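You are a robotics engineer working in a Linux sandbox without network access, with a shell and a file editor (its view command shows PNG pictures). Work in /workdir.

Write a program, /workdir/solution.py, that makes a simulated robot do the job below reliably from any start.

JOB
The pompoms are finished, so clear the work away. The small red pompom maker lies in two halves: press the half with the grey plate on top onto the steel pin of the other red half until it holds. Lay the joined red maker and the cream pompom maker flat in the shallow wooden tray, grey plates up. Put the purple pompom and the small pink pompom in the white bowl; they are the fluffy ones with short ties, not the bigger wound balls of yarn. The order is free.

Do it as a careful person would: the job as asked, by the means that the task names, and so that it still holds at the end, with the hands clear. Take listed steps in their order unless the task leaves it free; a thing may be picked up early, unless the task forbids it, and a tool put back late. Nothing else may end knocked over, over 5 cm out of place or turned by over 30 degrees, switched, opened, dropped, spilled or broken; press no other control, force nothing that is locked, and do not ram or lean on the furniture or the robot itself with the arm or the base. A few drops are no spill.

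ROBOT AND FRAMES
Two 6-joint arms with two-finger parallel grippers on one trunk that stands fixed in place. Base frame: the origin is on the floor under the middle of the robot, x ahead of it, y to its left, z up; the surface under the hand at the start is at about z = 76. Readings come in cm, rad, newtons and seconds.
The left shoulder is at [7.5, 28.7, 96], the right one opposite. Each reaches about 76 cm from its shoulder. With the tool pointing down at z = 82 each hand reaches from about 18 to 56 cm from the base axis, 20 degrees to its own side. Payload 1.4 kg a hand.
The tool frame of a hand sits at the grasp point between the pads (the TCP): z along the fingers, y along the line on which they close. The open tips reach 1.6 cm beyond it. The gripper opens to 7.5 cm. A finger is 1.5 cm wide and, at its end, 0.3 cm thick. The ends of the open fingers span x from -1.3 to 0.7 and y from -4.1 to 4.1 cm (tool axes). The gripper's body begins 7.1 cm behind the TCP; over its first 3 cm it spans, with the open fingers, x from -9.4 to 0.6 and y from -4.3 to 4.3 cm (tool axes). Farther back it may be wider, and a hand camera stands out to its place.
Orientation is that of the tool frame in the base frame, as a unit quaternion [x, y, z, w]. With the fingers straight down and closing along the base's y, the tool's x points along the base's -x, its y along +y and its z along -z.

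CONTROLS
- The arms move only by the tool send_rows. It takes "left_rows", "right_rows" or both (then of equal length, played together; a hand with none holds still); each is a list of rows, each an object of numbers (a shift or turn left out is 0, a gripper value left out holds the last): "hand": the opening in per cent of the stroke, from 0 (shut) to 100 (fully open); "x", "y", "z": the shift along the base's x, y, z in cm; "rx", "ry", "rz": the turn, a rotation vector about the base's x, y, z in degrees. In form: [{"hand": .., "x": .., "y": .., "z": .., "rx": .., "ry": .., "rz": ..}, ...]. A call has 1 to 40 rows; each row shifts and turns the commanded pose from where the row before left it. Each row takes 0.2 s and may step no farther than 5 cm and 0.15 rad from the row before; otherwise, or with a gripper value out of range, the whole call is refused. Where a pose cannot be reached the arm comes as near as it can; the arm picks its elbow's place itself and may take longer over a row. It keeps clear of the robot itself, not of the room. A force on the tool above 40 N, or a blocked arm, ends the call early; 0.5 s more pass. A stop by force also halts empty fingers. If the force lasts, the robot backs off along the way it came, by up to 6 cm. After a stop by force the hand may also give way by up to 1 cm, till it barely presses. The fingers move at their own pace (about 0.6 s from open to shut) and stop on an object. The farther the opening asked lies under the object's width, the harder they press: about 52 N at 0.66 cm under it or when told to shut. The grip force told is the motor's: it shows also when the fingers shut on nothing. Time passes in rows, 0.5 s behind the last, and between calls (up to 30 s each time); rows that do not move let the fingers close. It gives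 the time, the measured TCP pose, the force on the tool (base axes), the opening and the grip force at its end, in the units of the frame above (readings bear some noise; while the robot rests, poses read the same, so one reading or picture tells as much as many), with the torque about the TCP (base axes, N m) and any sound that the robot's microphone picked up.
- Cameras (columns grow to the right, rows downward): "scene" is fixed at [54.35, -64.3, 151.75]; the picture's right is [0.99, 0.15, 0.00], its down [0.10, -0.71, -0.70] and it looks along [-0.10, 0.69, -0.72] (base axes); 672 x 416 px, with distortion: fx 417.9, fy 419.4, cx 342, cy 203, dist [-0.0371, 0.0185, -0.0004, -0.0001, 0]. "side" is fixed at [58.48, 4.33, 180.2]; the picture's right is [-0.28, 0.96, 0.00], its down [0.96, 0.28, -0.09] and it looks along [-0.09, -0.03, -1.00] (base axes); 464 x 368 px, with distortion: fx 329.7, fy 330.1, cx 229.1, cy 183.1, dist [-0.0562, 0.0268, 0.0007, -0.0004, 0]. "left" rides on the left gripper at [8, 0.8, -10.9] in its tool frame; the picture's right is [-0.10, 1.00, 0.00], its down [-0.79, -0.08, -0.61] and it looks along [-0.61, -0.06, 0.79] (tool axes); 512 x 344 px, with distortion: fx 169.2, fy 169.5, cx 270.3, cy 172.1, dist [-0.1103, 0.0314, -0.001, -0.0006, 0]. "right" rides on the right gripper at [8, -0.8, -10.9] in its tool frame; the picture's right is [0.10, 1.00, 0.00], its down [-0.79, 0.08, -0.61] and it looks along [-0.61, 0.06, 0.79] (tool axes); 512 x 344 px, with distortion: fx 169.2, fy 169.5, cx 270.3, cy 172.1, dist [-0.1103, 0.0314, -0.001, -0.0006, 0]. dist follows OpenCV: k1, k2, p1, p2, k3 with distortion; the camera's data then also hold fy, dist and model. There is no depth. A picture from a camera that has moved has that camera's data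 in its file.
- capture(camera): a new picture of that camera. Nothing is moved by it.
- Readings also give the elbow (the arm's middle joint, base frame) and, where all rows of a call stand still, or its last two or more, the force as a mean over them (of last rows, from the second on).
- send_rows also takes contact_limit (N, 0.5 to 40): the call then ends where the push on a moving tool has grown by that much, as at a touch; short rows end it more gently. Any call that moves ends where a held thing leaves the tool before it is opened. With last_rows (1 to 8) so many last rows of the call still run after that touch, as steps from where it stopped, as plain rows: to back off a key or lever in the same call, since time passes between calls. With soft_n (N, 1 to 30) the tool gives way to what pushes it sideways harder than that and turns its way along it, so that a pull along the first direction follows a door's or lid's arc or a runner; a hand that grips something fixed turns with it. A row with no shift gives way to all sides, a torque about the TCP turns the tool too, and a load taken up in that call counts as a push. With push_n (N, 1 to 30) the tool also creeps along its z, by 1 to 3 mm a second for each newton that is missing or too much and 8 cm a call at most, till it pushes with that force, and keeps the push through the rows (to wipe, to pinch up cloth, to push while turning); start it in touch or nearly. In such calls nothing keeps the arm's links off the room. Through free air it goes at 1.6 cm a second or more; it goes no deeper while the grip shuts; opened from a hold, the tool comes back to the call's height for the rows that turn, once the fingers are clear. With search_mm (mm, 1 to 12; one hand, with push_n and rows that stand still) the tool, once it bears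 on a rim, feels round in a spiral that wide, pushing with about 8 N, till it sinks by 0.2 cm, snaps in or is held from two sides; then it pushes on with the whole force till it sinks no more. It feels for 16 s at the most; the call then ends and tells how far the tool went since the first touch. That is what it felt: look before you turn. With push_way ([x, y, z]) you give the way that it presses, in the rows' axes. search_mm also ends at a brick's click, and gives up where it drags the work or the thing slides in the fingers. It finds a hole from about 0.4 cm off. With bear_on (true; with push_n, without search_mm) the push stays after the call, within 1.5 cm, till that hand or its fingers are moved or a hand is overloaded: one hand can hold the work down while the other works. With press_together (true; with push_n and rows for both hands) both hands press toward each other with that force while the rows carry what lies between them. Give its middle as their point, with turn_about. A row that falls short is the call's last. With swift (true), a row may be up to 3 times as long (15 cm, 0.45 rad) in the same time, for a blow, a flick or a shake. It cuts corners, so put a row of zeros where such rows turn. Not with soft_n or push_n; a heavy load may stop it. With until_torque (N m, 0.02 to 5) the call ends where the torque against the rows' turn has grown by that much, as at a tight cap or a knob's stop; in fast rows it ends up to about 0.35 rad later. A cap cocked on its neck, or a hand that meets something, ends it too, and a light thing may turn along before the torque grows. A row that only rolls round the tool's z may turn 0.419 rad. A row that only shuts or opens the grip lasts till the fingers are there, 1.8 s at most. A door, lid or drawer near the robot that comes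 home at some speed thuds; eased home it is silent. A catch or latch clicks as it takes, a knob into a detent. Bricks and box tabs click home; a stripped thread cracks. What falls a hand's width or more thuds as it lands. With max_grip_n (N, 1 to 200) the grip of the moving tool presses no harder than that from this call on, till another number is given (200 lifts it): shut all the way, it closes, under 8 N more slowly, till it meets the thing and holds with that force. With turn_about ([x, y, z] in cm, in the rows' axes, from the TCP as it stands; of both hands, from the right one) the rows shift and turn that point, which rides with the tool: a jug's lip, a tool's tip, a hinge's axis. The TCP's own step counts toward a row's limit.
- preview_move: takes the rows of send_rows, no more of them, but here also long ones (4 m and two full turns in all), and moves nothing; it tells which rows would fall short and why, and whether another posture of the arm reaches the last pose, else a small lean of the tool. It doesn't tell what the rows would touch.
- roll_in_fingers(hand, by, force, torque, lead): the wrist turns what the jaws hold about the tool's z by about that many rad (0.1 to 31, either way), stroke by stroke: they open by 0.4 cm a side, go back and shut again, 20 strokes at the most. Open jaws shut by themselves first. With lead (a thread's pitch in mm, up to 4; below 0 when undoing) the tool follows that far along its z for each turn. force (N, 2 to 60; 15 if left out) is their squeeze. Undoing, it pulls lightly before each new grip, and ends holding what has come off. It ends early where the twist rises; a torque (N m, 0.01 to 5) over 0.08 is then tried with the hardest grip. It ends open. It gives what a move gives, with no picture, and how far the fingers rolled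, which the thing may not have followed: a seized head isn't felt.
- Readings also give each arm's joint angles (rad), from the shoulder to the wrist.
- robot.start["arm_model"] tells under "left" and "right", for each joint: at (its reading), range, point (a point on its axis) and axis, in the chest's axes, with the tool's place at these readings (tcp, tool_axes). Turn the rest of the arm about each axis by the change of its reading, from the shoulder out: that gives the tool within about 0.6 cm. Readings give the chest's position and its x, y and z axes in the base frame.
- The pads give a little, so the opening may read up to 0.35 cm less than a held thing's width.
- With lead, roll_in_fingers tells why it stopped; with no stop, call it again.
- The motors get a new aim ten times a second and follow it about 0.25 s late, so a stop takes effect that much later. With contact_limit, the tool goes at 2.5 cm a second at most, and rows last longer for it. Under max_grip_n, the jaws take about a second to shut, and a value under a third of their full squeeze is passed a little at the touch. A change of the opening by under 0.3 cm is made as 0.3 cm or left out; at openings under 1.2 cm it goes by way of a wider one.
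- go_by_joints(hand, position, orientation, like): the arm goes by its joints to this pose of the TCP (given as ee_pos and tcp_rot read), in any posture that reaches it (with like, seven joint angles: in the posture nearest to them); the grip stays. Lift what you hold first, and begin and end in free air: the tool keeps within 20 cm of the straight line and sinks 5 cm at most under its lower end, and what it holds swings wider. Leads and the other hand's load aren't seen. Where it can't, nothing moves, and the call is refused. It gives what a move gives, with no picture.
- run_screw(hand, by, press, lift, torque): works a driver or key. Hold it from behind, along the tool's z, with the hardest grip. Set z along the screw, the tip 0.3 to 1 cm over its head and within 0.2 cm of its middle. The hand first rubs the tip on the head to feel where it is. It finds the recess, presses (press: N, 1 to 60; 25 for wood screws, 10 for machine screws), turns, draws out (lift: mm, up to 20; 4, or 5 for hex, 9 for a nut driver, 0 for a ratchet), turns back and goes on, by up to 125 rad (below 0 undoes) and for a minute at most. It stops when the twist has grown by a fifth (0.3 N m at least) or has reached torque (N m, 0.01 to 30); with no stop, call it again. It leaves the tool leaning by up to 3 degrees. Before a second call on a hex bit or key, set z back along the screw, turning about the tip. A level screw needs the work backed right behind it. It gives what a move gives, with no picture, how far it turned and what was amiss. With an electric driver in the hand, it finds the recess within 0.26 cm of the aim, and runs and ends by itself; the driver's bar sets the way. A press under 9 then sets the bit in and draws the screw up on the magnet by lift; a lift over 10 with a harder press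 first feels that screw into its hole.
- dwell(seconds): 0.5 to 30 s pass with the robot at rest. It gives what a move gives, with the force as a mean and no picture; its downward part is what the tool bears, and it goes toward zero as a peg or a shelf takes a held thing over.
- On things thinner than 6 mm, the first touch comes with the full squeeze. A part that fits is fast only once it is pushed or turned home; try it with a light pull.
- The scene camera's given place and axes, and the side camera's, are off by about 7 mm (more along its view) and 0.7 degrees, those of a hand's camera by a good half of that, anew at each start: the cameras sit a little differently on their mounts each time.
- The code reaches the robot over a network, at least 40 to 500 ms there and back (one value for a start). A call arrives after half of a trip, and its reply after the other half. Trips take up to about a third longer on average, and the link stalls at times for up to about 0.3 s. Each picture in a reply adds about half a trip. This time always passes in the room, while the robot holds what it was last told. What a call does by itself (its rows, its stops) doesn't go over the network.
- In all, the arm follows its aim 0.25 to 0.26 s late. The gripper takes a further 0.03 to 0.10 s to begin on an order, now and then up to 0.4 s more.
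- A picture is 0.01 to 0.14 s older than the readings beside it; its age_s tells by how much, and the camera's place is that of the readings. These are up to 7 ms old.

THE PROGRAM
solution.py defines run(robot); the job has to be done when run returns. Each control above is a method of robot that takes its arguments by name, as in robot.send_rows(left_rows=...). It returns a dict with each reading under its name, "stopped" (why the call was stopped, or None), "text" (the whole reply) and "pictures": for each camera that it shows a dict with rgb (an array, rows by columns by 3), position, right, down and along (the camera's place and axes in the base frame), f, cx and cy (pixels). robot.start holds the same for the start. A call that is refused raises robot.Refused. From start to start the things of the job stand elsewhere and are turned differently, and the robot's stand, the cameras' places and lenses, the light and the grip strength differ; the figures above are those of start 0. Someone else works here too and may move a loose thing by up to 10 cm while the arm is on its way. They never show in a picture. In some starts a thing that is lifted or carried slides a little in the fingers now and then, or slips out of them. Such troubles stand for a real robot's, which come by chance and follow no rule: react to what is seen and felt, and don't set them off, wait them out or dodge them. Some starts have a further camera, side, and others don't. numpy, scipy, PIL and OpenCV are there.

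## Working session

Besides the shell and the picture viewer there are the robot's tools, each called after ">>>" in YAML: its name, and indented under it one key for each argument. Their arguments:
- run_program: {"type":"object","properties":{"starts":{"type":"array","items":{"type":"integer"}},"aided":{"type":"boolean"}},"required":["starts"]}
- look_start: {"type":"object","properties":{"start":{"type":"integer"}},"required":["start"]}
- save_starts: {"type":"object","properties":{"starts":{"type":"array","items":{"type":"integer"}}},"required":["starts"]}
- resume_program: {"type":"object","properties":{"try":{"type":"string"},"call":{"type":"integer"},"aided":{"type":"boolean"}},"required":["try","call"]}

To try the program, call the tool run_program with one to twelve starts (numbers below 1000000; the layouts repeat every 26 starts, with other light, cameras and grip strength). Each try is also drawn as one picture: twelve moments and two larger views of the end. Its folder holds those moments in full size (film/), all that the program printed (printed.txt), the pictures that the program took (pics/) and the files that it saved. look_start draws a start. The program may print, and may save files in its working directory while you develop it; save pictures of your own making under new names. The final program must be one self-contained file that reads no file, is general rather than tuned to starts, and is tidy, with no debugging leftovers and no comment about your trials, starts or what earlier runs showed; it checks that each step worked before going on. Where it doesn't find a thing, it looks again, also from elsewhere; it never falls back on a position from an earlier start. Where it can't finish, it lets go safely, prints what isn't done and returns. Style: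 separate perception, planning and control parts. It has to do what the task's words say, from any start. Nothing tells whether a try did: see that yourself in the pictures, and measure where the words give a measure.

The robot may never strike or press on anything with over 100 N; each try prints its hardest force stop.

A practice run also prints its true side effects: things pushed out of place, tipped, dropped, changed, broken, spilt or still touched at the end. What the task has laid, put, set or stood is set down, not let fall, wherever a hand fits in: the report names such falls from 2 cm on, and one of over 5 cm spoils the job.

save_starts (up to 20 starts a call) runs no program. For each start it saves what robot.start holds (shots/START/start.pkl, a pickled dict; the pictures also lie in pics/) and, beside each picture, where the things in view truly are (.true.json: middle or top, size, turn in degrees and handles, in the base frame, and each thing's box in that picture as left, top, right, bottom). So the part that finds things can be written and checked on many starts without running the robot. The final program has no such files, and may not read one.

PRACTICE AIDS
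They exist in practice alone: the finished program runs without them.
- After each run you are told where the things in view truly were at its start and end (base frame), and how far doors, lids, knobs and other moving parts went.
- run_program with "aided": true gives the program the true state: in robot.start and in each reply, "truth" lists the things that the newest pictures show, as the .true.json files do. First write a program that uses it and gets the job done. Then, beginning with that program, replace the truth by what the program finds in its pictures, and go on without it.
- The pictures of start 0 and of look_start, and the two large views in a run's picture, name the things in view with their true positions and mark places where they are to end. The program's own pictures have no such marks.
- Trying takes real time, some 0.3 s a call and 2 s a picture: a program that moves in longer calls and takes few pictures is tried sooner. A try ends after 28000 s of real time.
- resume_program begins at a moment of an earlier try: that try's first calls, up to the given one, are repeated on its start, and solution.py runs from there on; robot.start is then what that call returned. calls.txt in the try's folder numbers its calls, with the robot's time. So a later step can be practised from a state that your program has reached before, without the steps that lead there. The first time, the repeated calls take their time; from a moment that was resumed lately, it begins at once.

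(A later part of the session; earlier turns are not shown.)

>>> run_program:
  starts: [10,13,21,22,23,24,25]
  aided: true

```text
start 10: the program ran to its end; ended at 574 s after 465 calls; force stops 0; side effects: none; picture: runs/018_start10/film.png
truly, at the start (base frame, cm): pompom maker middle [53.1, -10.5, 76.8], turned 178.0 degrees; wooden tray top [34.1, 21.5, 76.3], turned 41.0 degrees; pompom middle [65.9, -5.2, 78.6]; bowl top [67.9, -23.7, 76.8], turned -26.0 degrees; pompom middle [53.3, 15.0, 78.0]; pompom maker half middle [41.0, -17.0, 76.8], turned -90.0 degrees; red first upper arch middle [40.3, -17.4, 76.5], turned to 0.0 degrees (shut 0.0, open 180.0); red second upper arch middle [41.7, -16.7, 76.5], turned to 0.0 degrees (shut 0.0, open 180.0); wooden tray middle [34.1, 21.5, 77.5], turned 41.0 degrees; red first lower arch middle [52.8, -9.8, 77.1], turned to 0.0 degrees (shut 0.0, open 180.0); red second lower arch middle [53.4, -11.2, 77.1], turned to 0.0 degrees (shut 0.0, open 180.0); cream first upper arch middle [55.9, 0.7, 78.1], turned to 0.0 degrees (shut 0.0, open 180.0); pompom maker half middle [57.0, 1.0, 78.5], turned -90.0 degrees; cream first lower arch middle [55.9, 0.7, 77.2], turned to 0.0 degrees (shut 0.0, open 180.0); cream second upper arch middle [58.1, 1.3, 78.1], turned to 0.0 degrees (shut 0.0, open 180.0); cream second lower arch middle [58.1, 1.3, 77.2], turned to 0.0 degrees (shut 0.0, open 180.0)
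truly, at the end (base frame, cm): wooden tray top [34.1, 21.5, 76.3], turned 41.0 degrees; pompom maker middle [39.9, 25.1, 77.2], turned -50.0 degrees; pompom middle [69.4, -23.5, 79.7]; bowl top [67.9, -23.7, 76.8], turned -26.0 degrees; pompom middle [64.2, -23.9, 79.9]; pompom maker half middle [39.9, 25.1, 78.9], turned -50.0 degrees; cream second upper arch middle [40.5, 26.1, 78.5], turned to 0.0 degrees (shut 0.0, open 180.0); cream second lower arch middle [40.5, 26.1, 77.6], turned to 0.0 degrees (shut 0.0, open 180.0); cream first upper arch middle [39.3, 24.2, 78.5], turned to 0.0 degrees (shut 0.0, open 180.0); cream first lower arch middle [39.3, 24.2, 77.6], turned to 0.0 degrees (shut 0.0, open 180.0); wooden tray middle [34.1, 21.5, 77.5], turned 41.0 degrees; pompom maker half middle [29.9, 18.2, 78.9], turned -110.0 degrees; red first upper arch middle [29.2, 18.1, 78.6], turned to 0.0 degrees (shut 0.0, open 180.0); red second upper arch middle [30.7, 18.3, 78.6], turned to 0.0 degrees (shut 0.0, open 180.0); red first lower arch middle [29.2, 18.1, 77.5], turned to 0.0 degrees (shut 0.0, open 180.0); red second lower arch middle [30.7, 18.3, 77.5], turned to 0.0 degrees (shut 0.0, open 180.0)
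truly, parts that move: red first upper arch turns from 0 (shut) to 180 (open) degrees: 0 at the start, 0 to 0 on the way, 0 at the end; red second upper arch turns from 0 (shut) to 180 (open) degrees: 0 at the start, 0 to 0 on the way, 0 at the end; red first lower arch turns from 0 (shut) to 180 (open) degrees: 0 at the start, 0 to 0 on the way, 0 at the end; red second lower arch turns from 0 (shut) to 180 (open) degrees: 0 at the start, 0 to 0.3 on the way, 0 at the end; cream first upper arch turns from 0 (shut) to 180 (open) degrees: 0 at the start, 0 to 0 on the way, 0 at the end; cream first lower arch turns from 0 (shut) to 180 (open) degrees: 0 at the start, 0 to 0 on the way, 0 at the end; cream second upper arch turns from 0 (shut) to 180 (open) degrees: 0 at the start, 0 to 0 on the way, 0 at the end; cream second lower arch turns from 0 (shut) to 180 (open) degrees: 0 at the start, 0 to 0 on the way, 0 at the end
Done: both makers lie in the tray and both pompoms in the bowl.
calls 465 pictures 54 time 574.2 cpu 36

start 13: the program ran to its end; ended at 524 s after 340 calls; force stops 0; side effects: none; picture: runs/018_start13/film.png
truly, at the start (base frame, cm): pompom maker middle [37.6, -3.6, 76.8], turned 134.0 degrees; wooden tray top [37.8, 13.5, 76.3], turned 11.0 degrees; pompom middle [70.9, -5.2, 78.6]; bowl top [59.0, -19.0, 76.8], turned 100.0 degrees; pompom middle [58.3, 15.0, 78.0]; wooden tray middle [37.8, 13.5, 77.5], turned 11.0 degrees; red second lower arch middle [37.4, -4.3, 77.1], turned to 0.0 degrees (shut 0.0, open 180.0); red first lower arch middle [37.8, -2.9, 77.1], turned to 0.0 degrees (shut 0.0, open 180.0); pompom maker half middle [46.0, -17.0, 76.8], turned -90.0 degrees; red first upper arch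 middle [45.3, -17.4, 76.5], turned to 0.0 degrees (shut 0.0, open 180.0); red second upper arch middle [46.7, -16.7, 76.5], turned to 0.0 degrees (shut 0.0, open 180.0); cereal bowl middle [59.0, -19.0, 79.4], turned 100.0 degrees; cream first upper arch middle [60.9, 0.7, 78.1], turned to 0.0 degrees (shut 0.0, open 180.0); pompom maker half middle [62.0, 1.0, 78.5], turned -90.0 degrees; cream first lower arch middle [60.9, 0.7, 77.2], turned to 0.0 degrees (shut 0.0, open 180.0); cream second upper arch middle [63.1, 1.3, 78.1], turned to 0.0 degrees (shut 0.0, open 180.0)
truly, at the end (base frame, cm): wooden tray top [37.8, 13.5, 76.3], turned 11.0 degrees; pompom middle [60.1, -17.8, 79.6]; bowl top [59.0, -19.0, 76.8], turned 100.0 degrees; pompom middle [57.2, -22.0, 79.8]; red second upper arch middle [32.4, 13.5, 78.6], turned to 0.0 degrees (shut 0.0, open 180.0); pompom maker half middle [32.3, 12.7, 78.9], turned -34.0 degrees; red second lower arch middle [32.3, 13.5, 77.5], turned to 0.0 degrees (shut 0.0, open 180.0); red first upper arch middle [32.2, 12.0, 78.6], turned to -0.0 degrees (shut 0.0, open 180.0); red first lower arch middle [32.2, 12.0, 77.5], turned to -0.0 degrees (shut 0.0, open 180.0); wooden tray middle [37.8, 13.5, 77.5], turned 11.0 degrees; orange first upper arch middle [59.9, 45.4, 78.1], turned to 0.0 degrees (shut 0.0, open 180.0); orange first lower arch middle [59.9, 45.4, 77.2], turned to 0.0 degrees (shut 0.0, open 180.0); pompom maker half middle [44.7, 14.4, 78.9], turned -94.0 degrees; pompom maker half middle [61.5, 45.5, 78.5], turned -98.0 degrees; cream first upper arch middle [43.6, 14.2, 78.5], turned to 0.0 degrees (shut 0.0, open 180.0); cream first lower arch middle [43.6, 14.2, 77.6], turned to 0.0 degrees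 (shut 0.0, open 180.0)
truly, parts that move: red second lower arch turns from 0 (shut) to 180 (open) degrees: 0 at the start, 0 to 0 on the way, 0 at the end; red first lower arch turns from 0 (shut) to 180 (open) degrees: 0 at the start, 0 to 0 on the way, -0 at the end; red first upper arch turns from 0 (shut) to 180 (open) degrees: 0 at the start, 0 to 0 on the way, -0 at the end; red second upper arch turns from 0 (shut) to 180 (open) degrees: 0 at the start, 0 to 0 on the way, 0 at the end; cream first upper arch turns from 0 (shut) to 180 (open) degrees: 0 at the start, 0 to 0 on the way, 0 at the end; cream first lower arch turns from 0 (shut) to 180 (open) degrees: 0 at the start, 0 to 0 on the way, 0 at the end; cream second upper arch turns from 0 (shut) to 180 (open) degrees: 0 at the start, 0 to 0 on the way, 0 at the end; orange first upper arch turns from 0 (shut) to 180 (open) degrees: 0 at the start, 0 to 0 on the way, 0 at the end
Done: both makers lie in the tray and both pompoms in the bowl.
calls 340 pictures 48 time 524.4 cpu 42

start 21: the program ran to its end; ended at 1613 s after 1157 calls; force stops 1, the hardest at 72 N; side effects: none; picture: runs/018_start21/film.png
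truly, at the start (base frame, cm): pompom maker middle [52.2, -11.7, 76.8], turned 95.0 degrees; wooden tray top [34.3, 31.9, 76.3], turned 68.0 degrees; pompom middle [65.9, -5.2, 78.6]; bowl top [60.4, -26.4, 76.8], turned 87.0 degrees; pompom middle [53.3, 15.0, 78.0]; pompom maker half middle [41.0, -17.0, 76.8], turned -90.0 degrees; red first upper arch middle [40.3, -17.4, 76.5], turned to 0.0 degrees (shut 0.0, open 180.0); red second upper arch middle [41.7, -16.7, 76.5], turned to 0.0 degrees (shut 0.0, open 180.0); wooden tray middle [34.3, 31.9, 77.5], turned 68.0 degrees; red second lower arch middle [51.5, -12.1, 77.1], turned to 0.0 degrees (shut 0.0, open 180.0); red first lower arch middle [52.8, -11.3, 77.1], turned to 0.0 degrees (shut 0.0, open 180.0); cream first upper arch middle [55.9, 0.7, 78.1], turned to 0.0 degrees (shut 0.0, open 180.0); pompom maker half middle [57.0, 1.0, 78.5], turned -90.0 degrees; pompom tie middle [58.0, 12.3, 76.4]; cream first lower arch middle [55.9, 0.7, 77.2], turned to 0.0 degrees (shut 0.0, open 180.0); cream second upper arch middle [58.1, 1.3, 78.1], turned to 0.0 degrees (shut 0.0, open 180.0)
truly, at the end (base frame, cm): wooden tray top [34.5, 31.9, 76.3], turned 67.0 degrees; pompom maker middle [33.2, 26.9, 77.2], turned 10.0 degrees; pompom middle [62.4, -26.7, 79.7]; bowl top [60.6, -26.6, 76.8], turned 85.0 degrees; pompom middle [57.1, -27.1, 80.0]; pompom maker half middle [36.8, 37.5, 78.9], turned -83.0 degrees; red first upper arch middle [36.2, 37.1, 78.6], turned to 0.0 degrees (shut 0.0, open 180.0); red second upper arch middle [37.4, 37.9, 78.6], turned to -0.0 degrees (shut 0.0, open 180.0); red second lower arch middle [36.2, 37.0, 77.5], turned to 0.0 degrees (shut 0.0, open 180.0);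 red first lower arch middle [37.4, 37.9, 77.5], turned to -0.0 degrees (shut 0.0, open 180.0); wooden tray middle [34.5, 31.9, 77.5], turned 67.0 degrees; cream second upper arch middle [32.7, 28.0, 78.5], turned to 0.0 degrees (shut 0.0, open 180.0); pompom maker half middle [33.2, 26.9, 78.9], turned 9.0 degrees; cream second lower arch middle [32.7, 28.0, 77.6], turned to 0.0 degrees (shut 0.0, open 180.0); cream first upper arch middle [33.7, 25.9, 78.5], turned to 0.0 degrees (shut 0.0, open 180.0); orange first upper arch middle [54.9, 45.4, 78.1], turned to 0.0 degrees (shut 0.0, open 180.0)
truly, parts that move: red first upper arch turns from 0 (shut) to 180 (open) degrees: 0 at the start, 0 to 0 on the way, 0 at the end; red second upper arch turns from 0 (shut) to 180 (open) degrees: 0 at the start, 0 to 0 on the way, -0 at the end; red second lower arch turns from 0 (shut) to 180 (open) degrees: 0 at the start, 0 to 25.2 on the way, 0 at the end; red first lower arch turns from 0 (shut) to 180 (open) degrees: 0 at the start, 0 to 0 on the way, -0 at the end; cream first upper arch turns from 0 (shut) to 180 (open) degrees: 0 at the start, 0 to 0 on the way, 0 at the end; cream first lower arch turns from 0 (shut) to 180 (open) degrees: 0 at the start, 0 to 0 on the way, 0 at the end; cream second upper arch turns from 0 (shut) to 180 (open) degrees: 0 at the start, 0 to 0 on the way, 0 at the end; cream second lower arch turns from 0 (shut) to 180 (open) degrees: 0 at the start, 0 to 0 on the way, 0 at the end
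Looking again: the halves will not join.
Looking again: the halves will not join.
Looking again: the halves will not join.
Looking again: the halves will not join.
Looking again: the halves will not join.
Looking again: the halves will not join.
Done: both makers lie in the tray and both pompoms in the bowl.
calls 1157 pictures 171 time 1612.8 cpu 151

start 22: the program ran to its end; ended at 492 s after 284 calls; force stops 0; side effects: none; picture: runs/018_start22/film.png
truly, at the start (base frame, cm): pompom maker middle [44.3, -14.5, 76.8], turned 67.0 degrees; wooden tray top [29.3, 15.5, 76.3], turned 77.0 degrees; pompom middle [60.9, -10.2, 78.6]; bowl top [55.8, -30.4, 76.8], turned -86.0 degrees; pompom middle [48.3, 10.0, 78.0]; wooden tray middle [29.3, 15.5, 77.5], turned 77.0 degrees; cream first upper arch middle [50.9, -4.3, 78.1], turned to 0.0 degrees (shut 0.0, open 180.0); pompom maker half middle [52.0, -4.0, 78.5], turned -90.0 degrees; cream first lower arch middle [50.9, -4.3, 77.2], turned to 0.0 degrees (shut 0.0, open 180.0); red second lower arch middle [43.5, -14.6, 77.1], turned to 0.0 degrees (shut 0.0, open 180.0); cream second upper arch middle [53.1, -3.7, 78.1], turned to 0.0 degrees (shut 0.0, open 180.0); pompom tie middle [53.0, 7.3, 76.4]; red first lower arch middle [45.1, -14.5, 77.1], turned to 0.0 degrees (shut 0.0, open 180.0); cream second lower arch middle [53.1, -3.7, 77.2], turned to 0.0 degrees (shut 0.0, open 180.0); pompom maker half middle [36.0, -22.0, 76.8], turned -90.0 degrees; red second upper arch middle [36.7, -21.7, 76.5], turned to 0.0 degrees (shut 0.0, open 180.0)
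truly, at the end (base frame, cm): wooden tray top [29.3, 15.5, 76.3], turned 77.0 degrees; pompom middle [57.7, -30.1, 79.6]; bowl top [55.8, -30.4, 76.8], turned -86.0 degrees; pompom middle [52.4, -30.7, 80.0]; pompom maker half middle [30.4, 21.0, 78.9], turned -103.0 degrees; cream first upper arch middle [29.3, 20.9, 78.5], turned to 0.0 degrees (shut 0.0, open 180.0); cream second upper arch middle [31.6, 21.1, 78.5], turned to 0.0 degrees (shut 0.0, open 180.0); cream first lower arch middle [29.3, 20.9, 77.6], turned to 0.0 degrees (shut 0.0, open 180.0); cream second lower arch middle [31.6, 21.1, 77.6], turned to 0.0 degrees (shut 0.0, open 180.0); orange first upper arch middle [49.9, 40.4, 78.1], turned to 0.0 degrees (shut 0.0, open 180.0); orange first lower arch middle [49.9, 40.4, 77.2], turned to 0.0 degrees (shut 0.0, open 180.0); pompom maker half middle [51.5, 40.5, 78.5], turned -98.0 degrees; comb middle [47.5, 58.0, 76.2], turned -82.0 degrees; pompom maker middle [51.5, 40.5, 76.8], turned -98.0 degrees; orange second upper arch middle [53.1, 40.6, 78.1], turned to -0.0 degrees (shut 0.0, open 180.0); orange second lower arch middle [53.1, 40.6, 77.2], turned to -0.0 degrees (shut 0.0, open 180.0)
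truly, parts that move: cream first upper arch turns from 0 (shut) to 180 (open) degrees: 0 at the start, 0 to 0 on the way, 0 at the end; cream first lower arch turns from 0 (shut) to 180 (open) degrees: 0 at the start, 0 to 0 on the way, 0 at the end; red second lower arch turns from 0 (shut) to 180 (open) degrees: 0 at the start, 0 to 0 on the way, 0 at the end; cream second upper arch turns from 0 (shut) to 180 (open) degrees: 0 at the start, 0 to 0 on the way, 0 at the end; red first lower arch turns from 0 (shut) to 180 (open) degrees: 0 at the start, 0 to 0 on the way, 0 at the end; cream second lower arch turns from 0 (shut) to 180 (open) degrees: 0 at the start, 0 to 0 on the way, 0 at the end; red second upper arch turns from 0 (shut) to 180 (open) degrees: 0 at the start, 0 to 0 on the way, 0 at the end; orange first upper arch turns from 0 (shut) to 180 (open) degrees: 0 at the start, 0 to 0 on the way, 0 at the end
Done: both makers lie in the tray and both pompoms in the bowl.
calls 284 pictures 38 time 491.3 cpu 33

start 23: the program ran to its end; ended at 416 s after 273 calls; force stops 0; side effects: none; picture: runs/018_start23/film.png
truly, at the start (base frame, cm): pompom maker middle [42.9, -10.0, 76.8], turned -166.0 degrees; wooden tray top [33.9, 20.0, 76.3], turned -153.0 degrees; pompom middle [65.9, -10.2, 78.6]; bowl top [69.4, -28.5, 76.8], turned -104.0 degrees; pompom middle [53.3, 10.0, 78.0]; pompom maker half middle [41.0, -22.0, 76.8], turned -90.0 degrees; red first lower arch middle [42.4, -9.4, 77.1], turned to 0.0 degrees (shut 0.0, open 180.0); wooden tray middle [33.9, 20.0, 77.5], turned -153.0 degrees; red second lower arch middle [43.4, -10.6, 77.1], turned to 0.0 degrees (shut 0.0, open 180.0); red first upper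 arch middle [40.3, -22.4, 76.5], turned to 0.0 degrees (shut 0.0, open 180.0); red second upper arch middle [41.7, -21.7, 76.5], turned to 0.0 degrees (shut 0.0, open 180.0); cream first upper arch middle [55.9, -4.3, 78.1], turned to 0.0 degrees (shut 0.0, open 180.0); pompom maker half middle [57.0, -4.0, 78.5], turned -90.0 degrees; cream first lower arch middle [55.9, -4.3, 77.2], turned to 0.0 degrees (shut 0.0, open 180.0); cream second upper arch middle [58.1, -3.7, 78.1], turned to 0.0 degrees (shut 0.0, open 180.0); cream second lower arch middle [58.1, -3.7, 77.2], turned to 0.0 degrees (shut 0.0, open 180.0)
truly, at the end (base frame, cm): wooden tray top [33.9, 20.0, 76.3], turned -153.0 degrees; pompom maker middle [40.5, 22.3, 77.2], turned -93.0 degrees; pompom middle [71.5, -28.0, 79.8]; bowl top [69.5, -28.5, 76.8], turned -104.0 degrees; pompom middle [66.5, -28.5, 79.4]; pompom maker half middle [40.5, 22.3, 78.9], turned -93.0 degrees; cream first upper arch middle [39.4, 22.1, 78.5], turned to 0.0 degrees (shut 0.0, open 180.0); wooden tray middle [33.9, 20.0, 77.5], turned -153.0 degrees; cream first lower arch middle [39.4, 22.1, 77.6], turned to 0.0 degrees (shut 0.0, open 180.0); cream second upper arch middle [41.6, 22.6, 78.5], turned to 0.0 degrees (shut 0.0, open 180.0); cream second lower arch middle [41.6, 22.6, 77.6], turned to -0.0 degrees (shut 0.0, open 180.0); red first upper arch middle [29.3, 14.9, 78.6], turned to 0.0 degrees (shut 0.0, open 180.0); pompom maker half middle [29.4, 14.1, 78.9], turned 162.0 degrees; orange first upper arch middle [54.9, 40.4, 78.1], turned to 0.0 degrees (shut 0.0, open 180.0); red second lower arch middle [29.3, 14.9, 77.5], turned to 0.0 degrees (shut 0.0, open 180.0); orange first lower arch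 middle [54.9, 40.4, 77.2], turned to 0.0 degrees (shut 0.0, open 180.0)
truly, parts that move: red first lower arch turns from 0 (shut) to 180 (open) degrees: 0 at the start, 0 to 0 on the way, 0 at the end; red second lower arch turns from 0 (shut) to 180 (open) degrees: 0 at the start, 0 to 0 on the way, 0 at the end; red first upper arch turns from 0 (shut) to 180 (open) degrees: 0 at the start, 0 to 0 on the way, 0 at the end; red second upper arch turns from 0 (shut) to 180 (open) degrees: 0 at the start, 0 to 0 on the way, 0 at the end; cream first upper arch turns from 0 (shut) to 180 (open) degrees: 0 at the start, 0 to 0 on the way, 0 at the end; cream first lower arch turns from 0 (shut) to 180 (open) degrees: 0 at the start, 0 to 0 on the way, 0 at the end; cream second upper arch turns from 0 (shut) to 180 (open) degrees: 0 at the start, 0 to 0 on the way, 0 at the end; cream second lower arch turns from 0 (shut) to 180 (open) degrees: 0 at the start, 0 to 0 on the way, -0 at the end
Done: both makers lie in the tray and both pompoms in the bowl.
calls 273 pictures 38 time 416.0 cpu 35

start 24: the program ran to its end; ended at 483 s after 295 calls; force stops 0; side effects: none; picture: runs/018_start24/film.png
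truly, at the start (base frame, cm): pompom maker middle [32.1, -3.6, 76.8], turned 135.0 degrees; wooden tray top [33.5, 19.1, 76.3], turned 74.0 degrees; pompom middle [65.9, -5.2, 78.6]; bowl top [68.1, -24.6, 76.8], turned -2.0 degrees; pompom middle [53.3, 15.0, 78.0]; red second lower arch middle [31.9, -4.3, 77.1], turned to 0.0 degrees (shut 0.0, open 180.0); red first lower arch middle [32.3, -2.9, 77.1], turned to 0.0 degrees (shut 0.0, open 180.0); wooden tray middle [33.5, 19.1, 77.5], turned 74.0 degrees; pompom maker half middle [41.0, -17.0, 76.8], turned -90.0 degrees; red first upper arch middle [40.3, -17.4, 76.5], turned to 0.0 degrees (shut 0.0, open 180.0); red second upper arch middle [41.7, -16.7, 76.5], turned to 0.0 degrees (shut 0.0, open 180.0); cream first upper arch middle [55.9, 0.7, 78.1], turned to 0.0 degrees (shut 0.0, open 180.0); pompom maker half middle [57.0, 1.0, 78.5], turned -90.0 degrees; cream first lower arch middle [55.9, 0.7, 77.2], turned to 0.0 degrees (shut 0.0, open 180.0); cream second upper arch middle [58.1, 1.3, 78.1], turned to 0.0 degrees (shut 0.0, open 180.0); pompom tie middle [58.0, 12.3, 76.4]
truly, at the end (base frame, cm): wooden tray top [33.5, 19.1, 76.3], turned 74.0 degrees; pompom middle [69.6, -24.2, 79.7]; bowl top [68.1, -24.6, 76.8], turned -2.0 degrees; pompom middle [64.4, -25.8, 80.0]; cream second upper arch middle [37.1, 26.0, 78.5], turned to 0.0 degrees (shut 0.0, open 180.0); pompom maker half middle [36.8, 24.9, 78.9], turned -31.0 degrees; cream first upper arch middle [36.5, 23.8, 78.5], turned to 0.0 degrees (shut 0.0, open 180.0); cream first lower arch middle [36.5, 23.8, 77.6], turned to 0.0 degrees (shut 0.0, open 180.0); wooden tray middle [33.5, 19.1, 77.5], turned 74.0 degrees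; orange first upper arch middle [54.9, 45.4, 78.1], turned to 0.0 degrees (shut 0.0, open 180.0); orange first lower arch middle [54.9, 45.4, 77.2], turned to 0.0 degrees (shut 0.0, open 180.0); pompom maker half middle [56.5, 45.5, 78.5], turned -98.0 degrees; red second upper arch middle [30.2, 13.7, 78.7], turned to 0.0 degrees (shut 0.0, open 180.0); index card middle [52.5, -60.5, 76.1], turned -87.0 degrees; pompom maker half middle [30.4, 12.9, 79.0], turned -16.0 degrees; red second lower arch middle [30.2, 13.6, 77.5], turned to 0.0 degrees (shut 0.0, open 180.0)
truly, parts that move: red second lower arch turns from 0 (shut) to 180 (open) degrees: 0 at the start, 0 to 0.2 on the way, 0 at the end; red first lower arch turns from 0 (shut) to 180 (open) degrees: 0 at the start, 0 to 0 on the way, 0 at the end; red first upper arch turns from 0 (shut) to 180 (open) degrees: 0 at the start, 0 to 0 on the way, 0 at the end; red second upper arch turns from 0 (shut) to 180 (open) degrees: 0 at the start, 0 to 0 on the way, 0 at the end; cream first upper arch turns from 0 (shut) to 180 (open) degrees: 0 at the start, 0 to 0 on the way, 0 at the end; cream first lower arch turns from 0 (shut) to 180 (open) degrees: 0 at the start, 0 to 0 on the way, 0 at the end; cream second upper arch turns from 0 (shut) to 180 (open) degrees: 0 at the start, 0 to 0 on the way, 0 at the end; orange first upper arch turns from 0 (shut) to 180 (open) degrees: 0 at the start, 0 to 0 on the way, 0 at the end
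Done: both makers lie in the tray and both pompoms in the bowl.
calls 295 pictures 39 time 483.1 cpu 31

start 25: the program ran to its end; ended at 582 s after 352 calls; force stops 0; side effects: none; picture: runs/018_start25/film.png
truly, at the start (base frame, cm): pompom maker middle [30.3, 5.3, 76.8], turned -73.0 degrees; wooden tray top [34.8, 28.5, 76.3], turned -49.0 degrees; pompom middle [65.9, -0.2, 78.6]; bowl top [51.3, -9.0, 76.8], turned 91.0 degrees; pompom middle [53.3, 20.0, 78.0]; red first lower arch middle [29.8, 4.8, 77.1], turned to 0.0 degrees (shut 0.0, open 180.0); red second lower arch middle [30.8, 5.8, 77.1], turned to 0.0 degrees (shut 0.0, open 180.0); wooden tray middle [34.8, 28.5, 77.5], turned -49.0 degrees; pompom maker half middle [41.0, -12.0, 76.8], turned -90.0 degrees; red first upper arch middle [40.3, -12.4, 76.5], turned to 0.0 degrees (shut 0.0, open 180.0); red second upper arch middle [41.7, -11.7, 76.5], turned to 0.0 degrees (shut 0.0, open 180.0); cereal bowl middle [51.3, -9.0, 79.4], turned 91.0 degrees; cream first upper arch middle [55.9, 5.7, 78.1], turned to 0.0 degrees (shut 0.0, open 180.0); pompom maker half middle [57.0, 6.0, 78.5], turned -90.0 degrees; pompom tie middle [58.0, 17.3, 76.4]; cream first lower arch middle [55.9, 5.7, 77.2], turned to 0.0 degrees (shut 0.0, open 180.0)
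truly, at the end (base frame, cm): wooden tray top [34.8, 28.5, 76.3], turned -49.0 degrees; pompom middle [52.9, -9.7, 79.8]; bowl top [51.3, -9.0, 76.8], turned 91.0 degrees; pompom middle [49.1, -6.1, 79.9]; pompom maker half middle [31.2, 33.0, 78.9], turned -93.0 degrees; red first upper arch middle [30.5, 32.7, 78.6], turned to 0.0 degrees (shut 0.0, open 180.0); red second upper arch middle [31.9, 33.3, 78.6], turned to 0.0 degrees (shut 0.0, open 180.0); red first lower arch middle [30.5, 32.7, 77.5], turned to 0.0 degrees (shut 0.0, open 180.0); red second lower arch middle [31.9, 33.3, 77.5], turned to 0.0 degrees (shut 0.0, open 180.0); wooden tray middle [34.8, 28.5, 77.5], turned -49.0 degrees; pompom maker half middle [39.0, 24.4, 78.9], turned -108.0 degrees; cream first upper arch middle [37.9, 24.4, 78.5], turned to 0.0 degrees (shut 0.0, open 180.0); cream first lower arch middle [37.9, 24.4, 77.6], turned to 0.0 degrees (shut 0.0, open 180.0); cream second upper arch middle [40.2, 24.4, 78.5], turned to 0.0 degrees (shut 0.0, open 180.0); cream second lower arch middle [40.2, 24.4, 77.6], turned to 0.0 degrees (shut 0.0, open 180.0); orange first upper arch middle [54.9, 50.4, 78.1], turned to 0.0 degrees (shut 0.0, open 180.0)
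truly, parts that move: red first lower arch turns from 0 (shut) to 180 (open) degrees: 0 at the start, 0 to 0 on the way, 0 at the end; red second lower arch turns from 0 (shut) to 180 (open) degrees: 0 at the start, 0 to 0 on the way, 0 at the end; red first upper arch turns from 0 (shut) to 180 (open) degrees: 0 at the start, 0 to 0 on the way, 0 at the end; red second upper arch turns from 0 (shut) to 180 (open) degrees: 0 at the start, 0 to 0 on the way, 0 at the end; cream first upper arch turns from 0 (shut) to 180 (open) degrees: 0 at the start, 0 to 0 on the way, 0 at the end; cream first lower arch turns from 0 (shut) to 180 (open) degrees: 0 at the start, 0 to 0 on the way, 0 at the end; cream second upper arch turns from 0 (shut) to 180 (open) degrees: 0 at the start, 0 to 0 on the way, 0 at the end; cream second lower arch turns from 0 (shut) to 180 (open) degrees: 0 at the start, 0 to 0 on the way, 0 at the end
Looking again: the red half with the grey plate is not where it was seen.
Looking again: the purple pompom has moved.
Done: both makers lie in the tray and both pompoms in the bowl.
calls 352 pictures 54 time 581.7 cpu 57
```

```bash
cd /workdir && head -70 runs/018_start21/trace.txt | cut -c1-210
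```

```text
#4 p1 SURVEY tray:[35.  31.8]e0.7 bowl:[ 60.5 -26.4]e0.1 half:[ 41.4 -16.9]e0.4 pin:[ 52.5 -11.8]e0.3 cream:[57.4  0.9] purple:[66.2 -5.3]e0.3 pink:[53.8 14.8]e0.6 {'scene': [0.0, 0.0], 'side': [0.0, 0.0]}
ERRAND half ('half', 'direct')
   #6 p2 see half 0.79 s1.0 [ 40.73 -16.22  75.95] d [-0.6  0.6 -0.1] tilt [1.9 0.4] err [-0.3  0.8]
   #6 grasp right lean 0 az 88
   #11 p3 see half 0.86 s1.0 [ 40.63 -16.49  75.64] d [-0.1 -0.3 -0.3] tilt [-0.3 -0.7] err [-0.4  0.5]
   #25 lowered, borne True off [0.19 0.09 0.15] lag 1.8
   #27 shut w 4.51 F 32.5
   #29 p4 hold half [0.13 0.02 1.98] d [ 0.22 -0.17 -0.04] turn [0.6 0.7 0.1]
   #32 p5 see pin 0.90 s0.8 [ 53.03 -11.77  76.44] d [1.3 0.2 0.1] tilt [-0.  -1.3] err [ 0.8 -0.1]
   #32 place [ 53.03 -11.77  78.14] cost 1.4 lean 1
   #38 p6 beneath 0.90 rel [ 0.19 -0.41  2.99] tilt 1.2 toolz 81.36 true [ 0.4 -0.2  3.4]
   #42 p7 beneath 0.88 rel [-0.1  -0.05  2.91] tilt 0.6 toolz 81.30 true [0.1 0.1 3.3]
   #57 lowered, borne True off [0.09 0.04 1.76] lag 2.1
   #57 threaded False [-0.07  0.12  1.96]
   #61 p8 hangs False table 0.93 true [-0.2 -2.9  4.7]
   #63 p9 see pin 0.92 s0.8 [ 53.2  -11.61  76.38] d [ 0.6 -0.3 -0. ] tilt [-0.1 -2.5] err [1.  0.1]
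   #63 p9 nb  purple [67.22 -6.   76.81] d [ 1.5 -1.   0.8] err [ 1.3 -0.8]
   #63 place [ 53.2  -11.61  78.08] cost 4.7 lean 1
   #71 p10 beneath 0.86 rel [ 0.45 -0.32  3.08] tilt 0.5 toolz 81.34 true [ 0.8 -0.1  3.4]
   #75 p11 beneath 0.91 rel [0.3  0.18 2.87] tilt 0.3 toolz 81.25 true [0.5 0.3 3.3]
   #81 p12 beneath 0.89 rel [-0.08  0.05  3.06] tilt 0.3 toolz 81.48 true [0.2 0.2 3.6]
   #99 lowered, borne True off [0.13 0.06 1.69] lag 2.2
   #99 threaded True [-0.09  0.16  1.89]
   #124 pressed snap=False z 79.15
   #129 p13 hold half [0.15 0.06 1.47] d [ 0.02  0.03 -0.5 ] turn [-3.4  2.7  0.3]
   #129 p13 hangs False table 1.00 true [ 0.  -3.   4.6]
   #132 p14 see pin 0.88 s0.7 [ 51.69 -10.95  76.23] d [-0.8  0.6 -0.2] tilt [-0.8  2.2] err [-0.3  0.7]
   #132 p14 nb  purple [65.44 -5.5  76.45] d [-1.8  0.5 -0.4] err [-0.5 -0.3]
   #132 place [ 51.69 -10.95  77.93] cost 1.9 lean 5
   #141 p15 beneath 0.83 rel [-0.02  0.5   2.92] tilt 0.3 toolz 80.70 true [0.  0.5 3.4]
   #147 p16 beneath 0.81 rel [-0.1   0.13  2.99] tilt 0.5 toolz 80.74 true [-0.1  0.1  3.4]
   #149 p17 beneath 0.80 rel [-0.02  0.11  2.65] tilt 0.2 toolz 80.54 true [0.  0.1 3.2]
   #166 lowered, borne True off [0.13 0.   1.09] lag 2.2
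   #166 threaded True [0.   0.13 1.29]
   #188 pressed snap=False z 79.28
   #193 p18 hangs False table 1.00 true [-0.1  3.2  4.7]
   #193 SETBACK the halves will not join
   #196 place [ 39. -12.  76.] cost 0.3 lean 5
   #198 p21 hold half [0.09 0.05 1.46] d [-0.06 -0.01 -0.02] turn [-0.7 -0.4 -0.1]
   #209 lowered, borne True off [-0.05 -0.15  1.73] lag 2.0
#218 p23 SURVEY tray:[34.8 32. ]e0.5 bowl:[ 60.3 -26.2]e0.2 half:[ 39.5 -12.7]e0.4 pin:[ 52.6 -11.8]e0.2 cream:[57.2  1. ] purple:[65.9 -5.2]e0.1 pink:[53.6 15. ]e0.3 {'scene': [0.0, 0.0], 'side': [-0.2, 0.2]}
ERRAND half ('half', 'direct')
   #220 p24 see half 0.84 s1.0 [ 39.53 -12.33  75.91] d [ 0.1  0.3 -0.1] tilt [-0.9 -2.4] err [0.2 0.7]
   #220 grasp right lean 0 az 30
   #225 p25 see half 0.87 s1.0 [ 39.15 -12.5   75.76] d [-0.4 -0.2 -0.1] tilt [0.1 0.4] err [-0.1  0.5]
   #227 p26 see half 0.89 s1.0 [ 39.12 -12.55  75.86] d [-0.  -0.1  0.1] tilt [-0.1 -0.1] err [-0.2  0.4]
   #236 shut w 4.51 F 32.3
   #238 p27 hold half [-0.16  0.05  1.93] d [ 0.02 -0.05  0.15] turn [-0.  -0.7 -0.2]
   #240 p28 see pin 0.92 s0.8 [ 53.43 -11.86  76.38] d [ 0.7 -0.3  0.4] tilt [-0.8 -1.9] err [0.9 0. ]
   #240 p28 nb  purple [66.41 -6.01 77.46] d [ 0.3 -0.9  1.5] err [ 0.5 -0.8]
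   #240 place [ 53.43 -11.86  78.08] cost 5.7 lean 1
   #246 lowered, borne False off [-0.37 -0.02 -0.64] lag -0.8
   #247 p29 beneath 0.88 rel [ 0.06 -0.34  2.44] tilt 1.5 toolz 80.67 true [ 0.3 -0.2  2.8]
   #255 p30 beneath 0.87 rel [-0.1   0.09  3.21] tilt 0.3 toolz 81.53 true [0.2 0.3 3.6]
   #258 p31 beneath 0.89 rel [-0.14  0.06  2.88] tilt 0.5 toolz 81.23 true [0.1 0.3 3.3]
   #268 p32 beneath 0.89 rel [-0.04 -0.07  3.18] tilt 0.4 toolz 81.55 true [0.2 0.2 3.6]
   #285 lowered, borne True off [0.1  0.14 1.7 ] lag 2.1
   #285 threaded True [-0.17  0.15  1.9 ]
   #300 TEXT ['stopped in row 1 (right hand): the force on the tool passed its limit at 72 N (the readings are from after the stop); the commanded pose is now the measured one']
   #300 SETBACK the right arm was stopped: stopped in row 1 (right hand): the force on the tool passed its limit at 72 N (the readings are from after the stop); the commanded pose is now the measured one
   #301 pressed snap=False z 79.26
   #306 p33 hold half [0.09 0.08 0.98] d [ 0.24  0.03 -0.94] turn [-5.3  4.7  2.5]
   #306 p33 hangs False table 0.56 true [ 0.2 -3.6  5.3]
   #309 p34 see pin 0.65 s0.6 [ 51.61 -10.13  76.12] d [-1.5  1.6 -0.3] tilt [-1.9  0.6] err [-1.3  0.5]
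   #311 p35 see pin 0.67 s0.9 [ 52.39 -10.15  76.04] d [ 0.8 -0.  -0.1] tilt [-0.8  3.6] err [-0.5  0.4]
   #313 p36 see pin 0.60 s0.8 [ 52.7  -10.16  76.2 ] d [ 0.3 -0.   0.2] tilt [-0.3  1.6] err [-0.2  0.4]
   #313 place [ 52.7  -10.16  77.9 ] cost 5.1 lean 7
   #319 p37 beneath 0.58 rel [0.1  0.15 3.03] tilt 0.2 toolz 80.14 true [0.1 0.2 3.3]
   #324 p38 beneath 0.56 rel [-0.05 -0.06  2.93] tilt 0.5 toolz 80.01 true [0.  0.1 3.1]
   #340 lowered, borne True off [0.09 0.03 1.86] lag 2.2
```

```bash
cd /workdir && grep -n -B7 -A5 "SETBACK" runs/018_start25/trace.txt | cut -c1-230
```

```text
1-#4 p1 SURVEY tray:[35.2 28.3]e0.5 bowl:[51.6 -9.1]e0.4 half:[ 41.4 -12.1]e0.4 pin:[30.7  5.2]e0.4 cream:[57.5  5.9] purple:[66.2 -0.2]e0.3 pink:[53.7 19.8]e0.5 {'scene': [0.0, 0.0], 'side': [0.0, 0.0]}
2-ERRAND half ('half', 'relay')
3-   #6 p2 see half 0.61 s1.0 [ 41.27 -11.58  75.41] d [-0.1  0.6 -0.6] tilt [ 1.4 -2.5] err [0.3 0.4]
4-   #6 grasp right lean 41 az 48
5-   #11 p3 see half NONE
6-   #13 p4 see half NONE
7:   #13 SETBACK the red half with the grey plate is not where it was seen
8-#19 p6 SURVEY tray:[35.2 28.9]e0.6 bowl:[51.6 -8.5]e0.6 half:[ 41.4 -11.6]e0.6 pin:[30.7  5.7]e0.6 cream:[57.5  6.5] purple:[66.2  0.3]e0.6 pink:[53.7 20.3]e0.5 {'scene': [0.0, 0.0], 'side': [0.0, 0.6]}
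9-ERRAND half ('half', 'relay')
10-   #21 p7 see half 0.62 s1.0 [ 41.32 -11.55  75.4 ] d [-0.1  0.  -0.6] tilt [ 0.2 -0.5] err [0.3 0.4]
11-   #21 grasp right lean 41 az 48
12-   #26 p8 see half 0.47 s1.0 [ 41.3  -11.72  75.26] d [-0.  -0.2 -0.1] tilt [-0.7  0.7] err [0.3 0.3]
--
53-   #210 p31 see cream 0.61 s1.0 [39.41 24.39 75.6 ] d [-0.  0.  0.] tilt [0.3 0.3] err [ 0.4 -0. ]
54-   #210 CHECK ['cream'] True
55-#213 p33 SURVEY tray:[35.1 28.3]e0.3 bowl:[51.5 -9.1]e0.2 purple:[66.1 -0.2]e0.2 pink:[53.6 19.8]e0.4 {'scene': [0.0, 0.0], 'side': [-0.1, 0.0]}
56-ERRAND purple ('purple', 'direct')
57-   #216 p34 see purple 0.94 s1.0 [65.57 -0.22 75.77] d [-0.5 -0.  -0.2] tilt [-2.6  2.3] err [-0.3 -0. ]
58-   #216 grasp right lean 50 az 30
59-   #220 p35 see purple 0.41 s1.0 [68.08  1.11 75.17] d [ 2.5  1.3 -0.6] tilt [ 1.  -1.3] err [2.2 1.3]
60:   #220 SETBACK the purple pompom has moved
61-#226 p37 SURVEY tray:[35.1 28.3]e0.3 bowl:[51.5 -9.1]e0.2 purple:[66.1 -0.2]e0.2 pink:[53.6 19.8]e0.4 {'scene': [0.0, 0.0], 'side': [-0.1, 0.0]}
62-ERRAND purple ('purple', 'direct')
63-   #229 p38 see purple 0.96 s1.0 [66.07 -0.39 76.27] d [ 0.  -0.2  0.3] tilt [-0.8 -0.8] err [-14.8 -36.5]
64-   #229 grasp left lean 50 az -30
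65-   #233 p39 see purple 0.94 s1.0 [66.16 -0.39 76.05] d [ 0.1 -0.  -0.2] tilt [1.  0.2] err [-14.7 -36.5]
```

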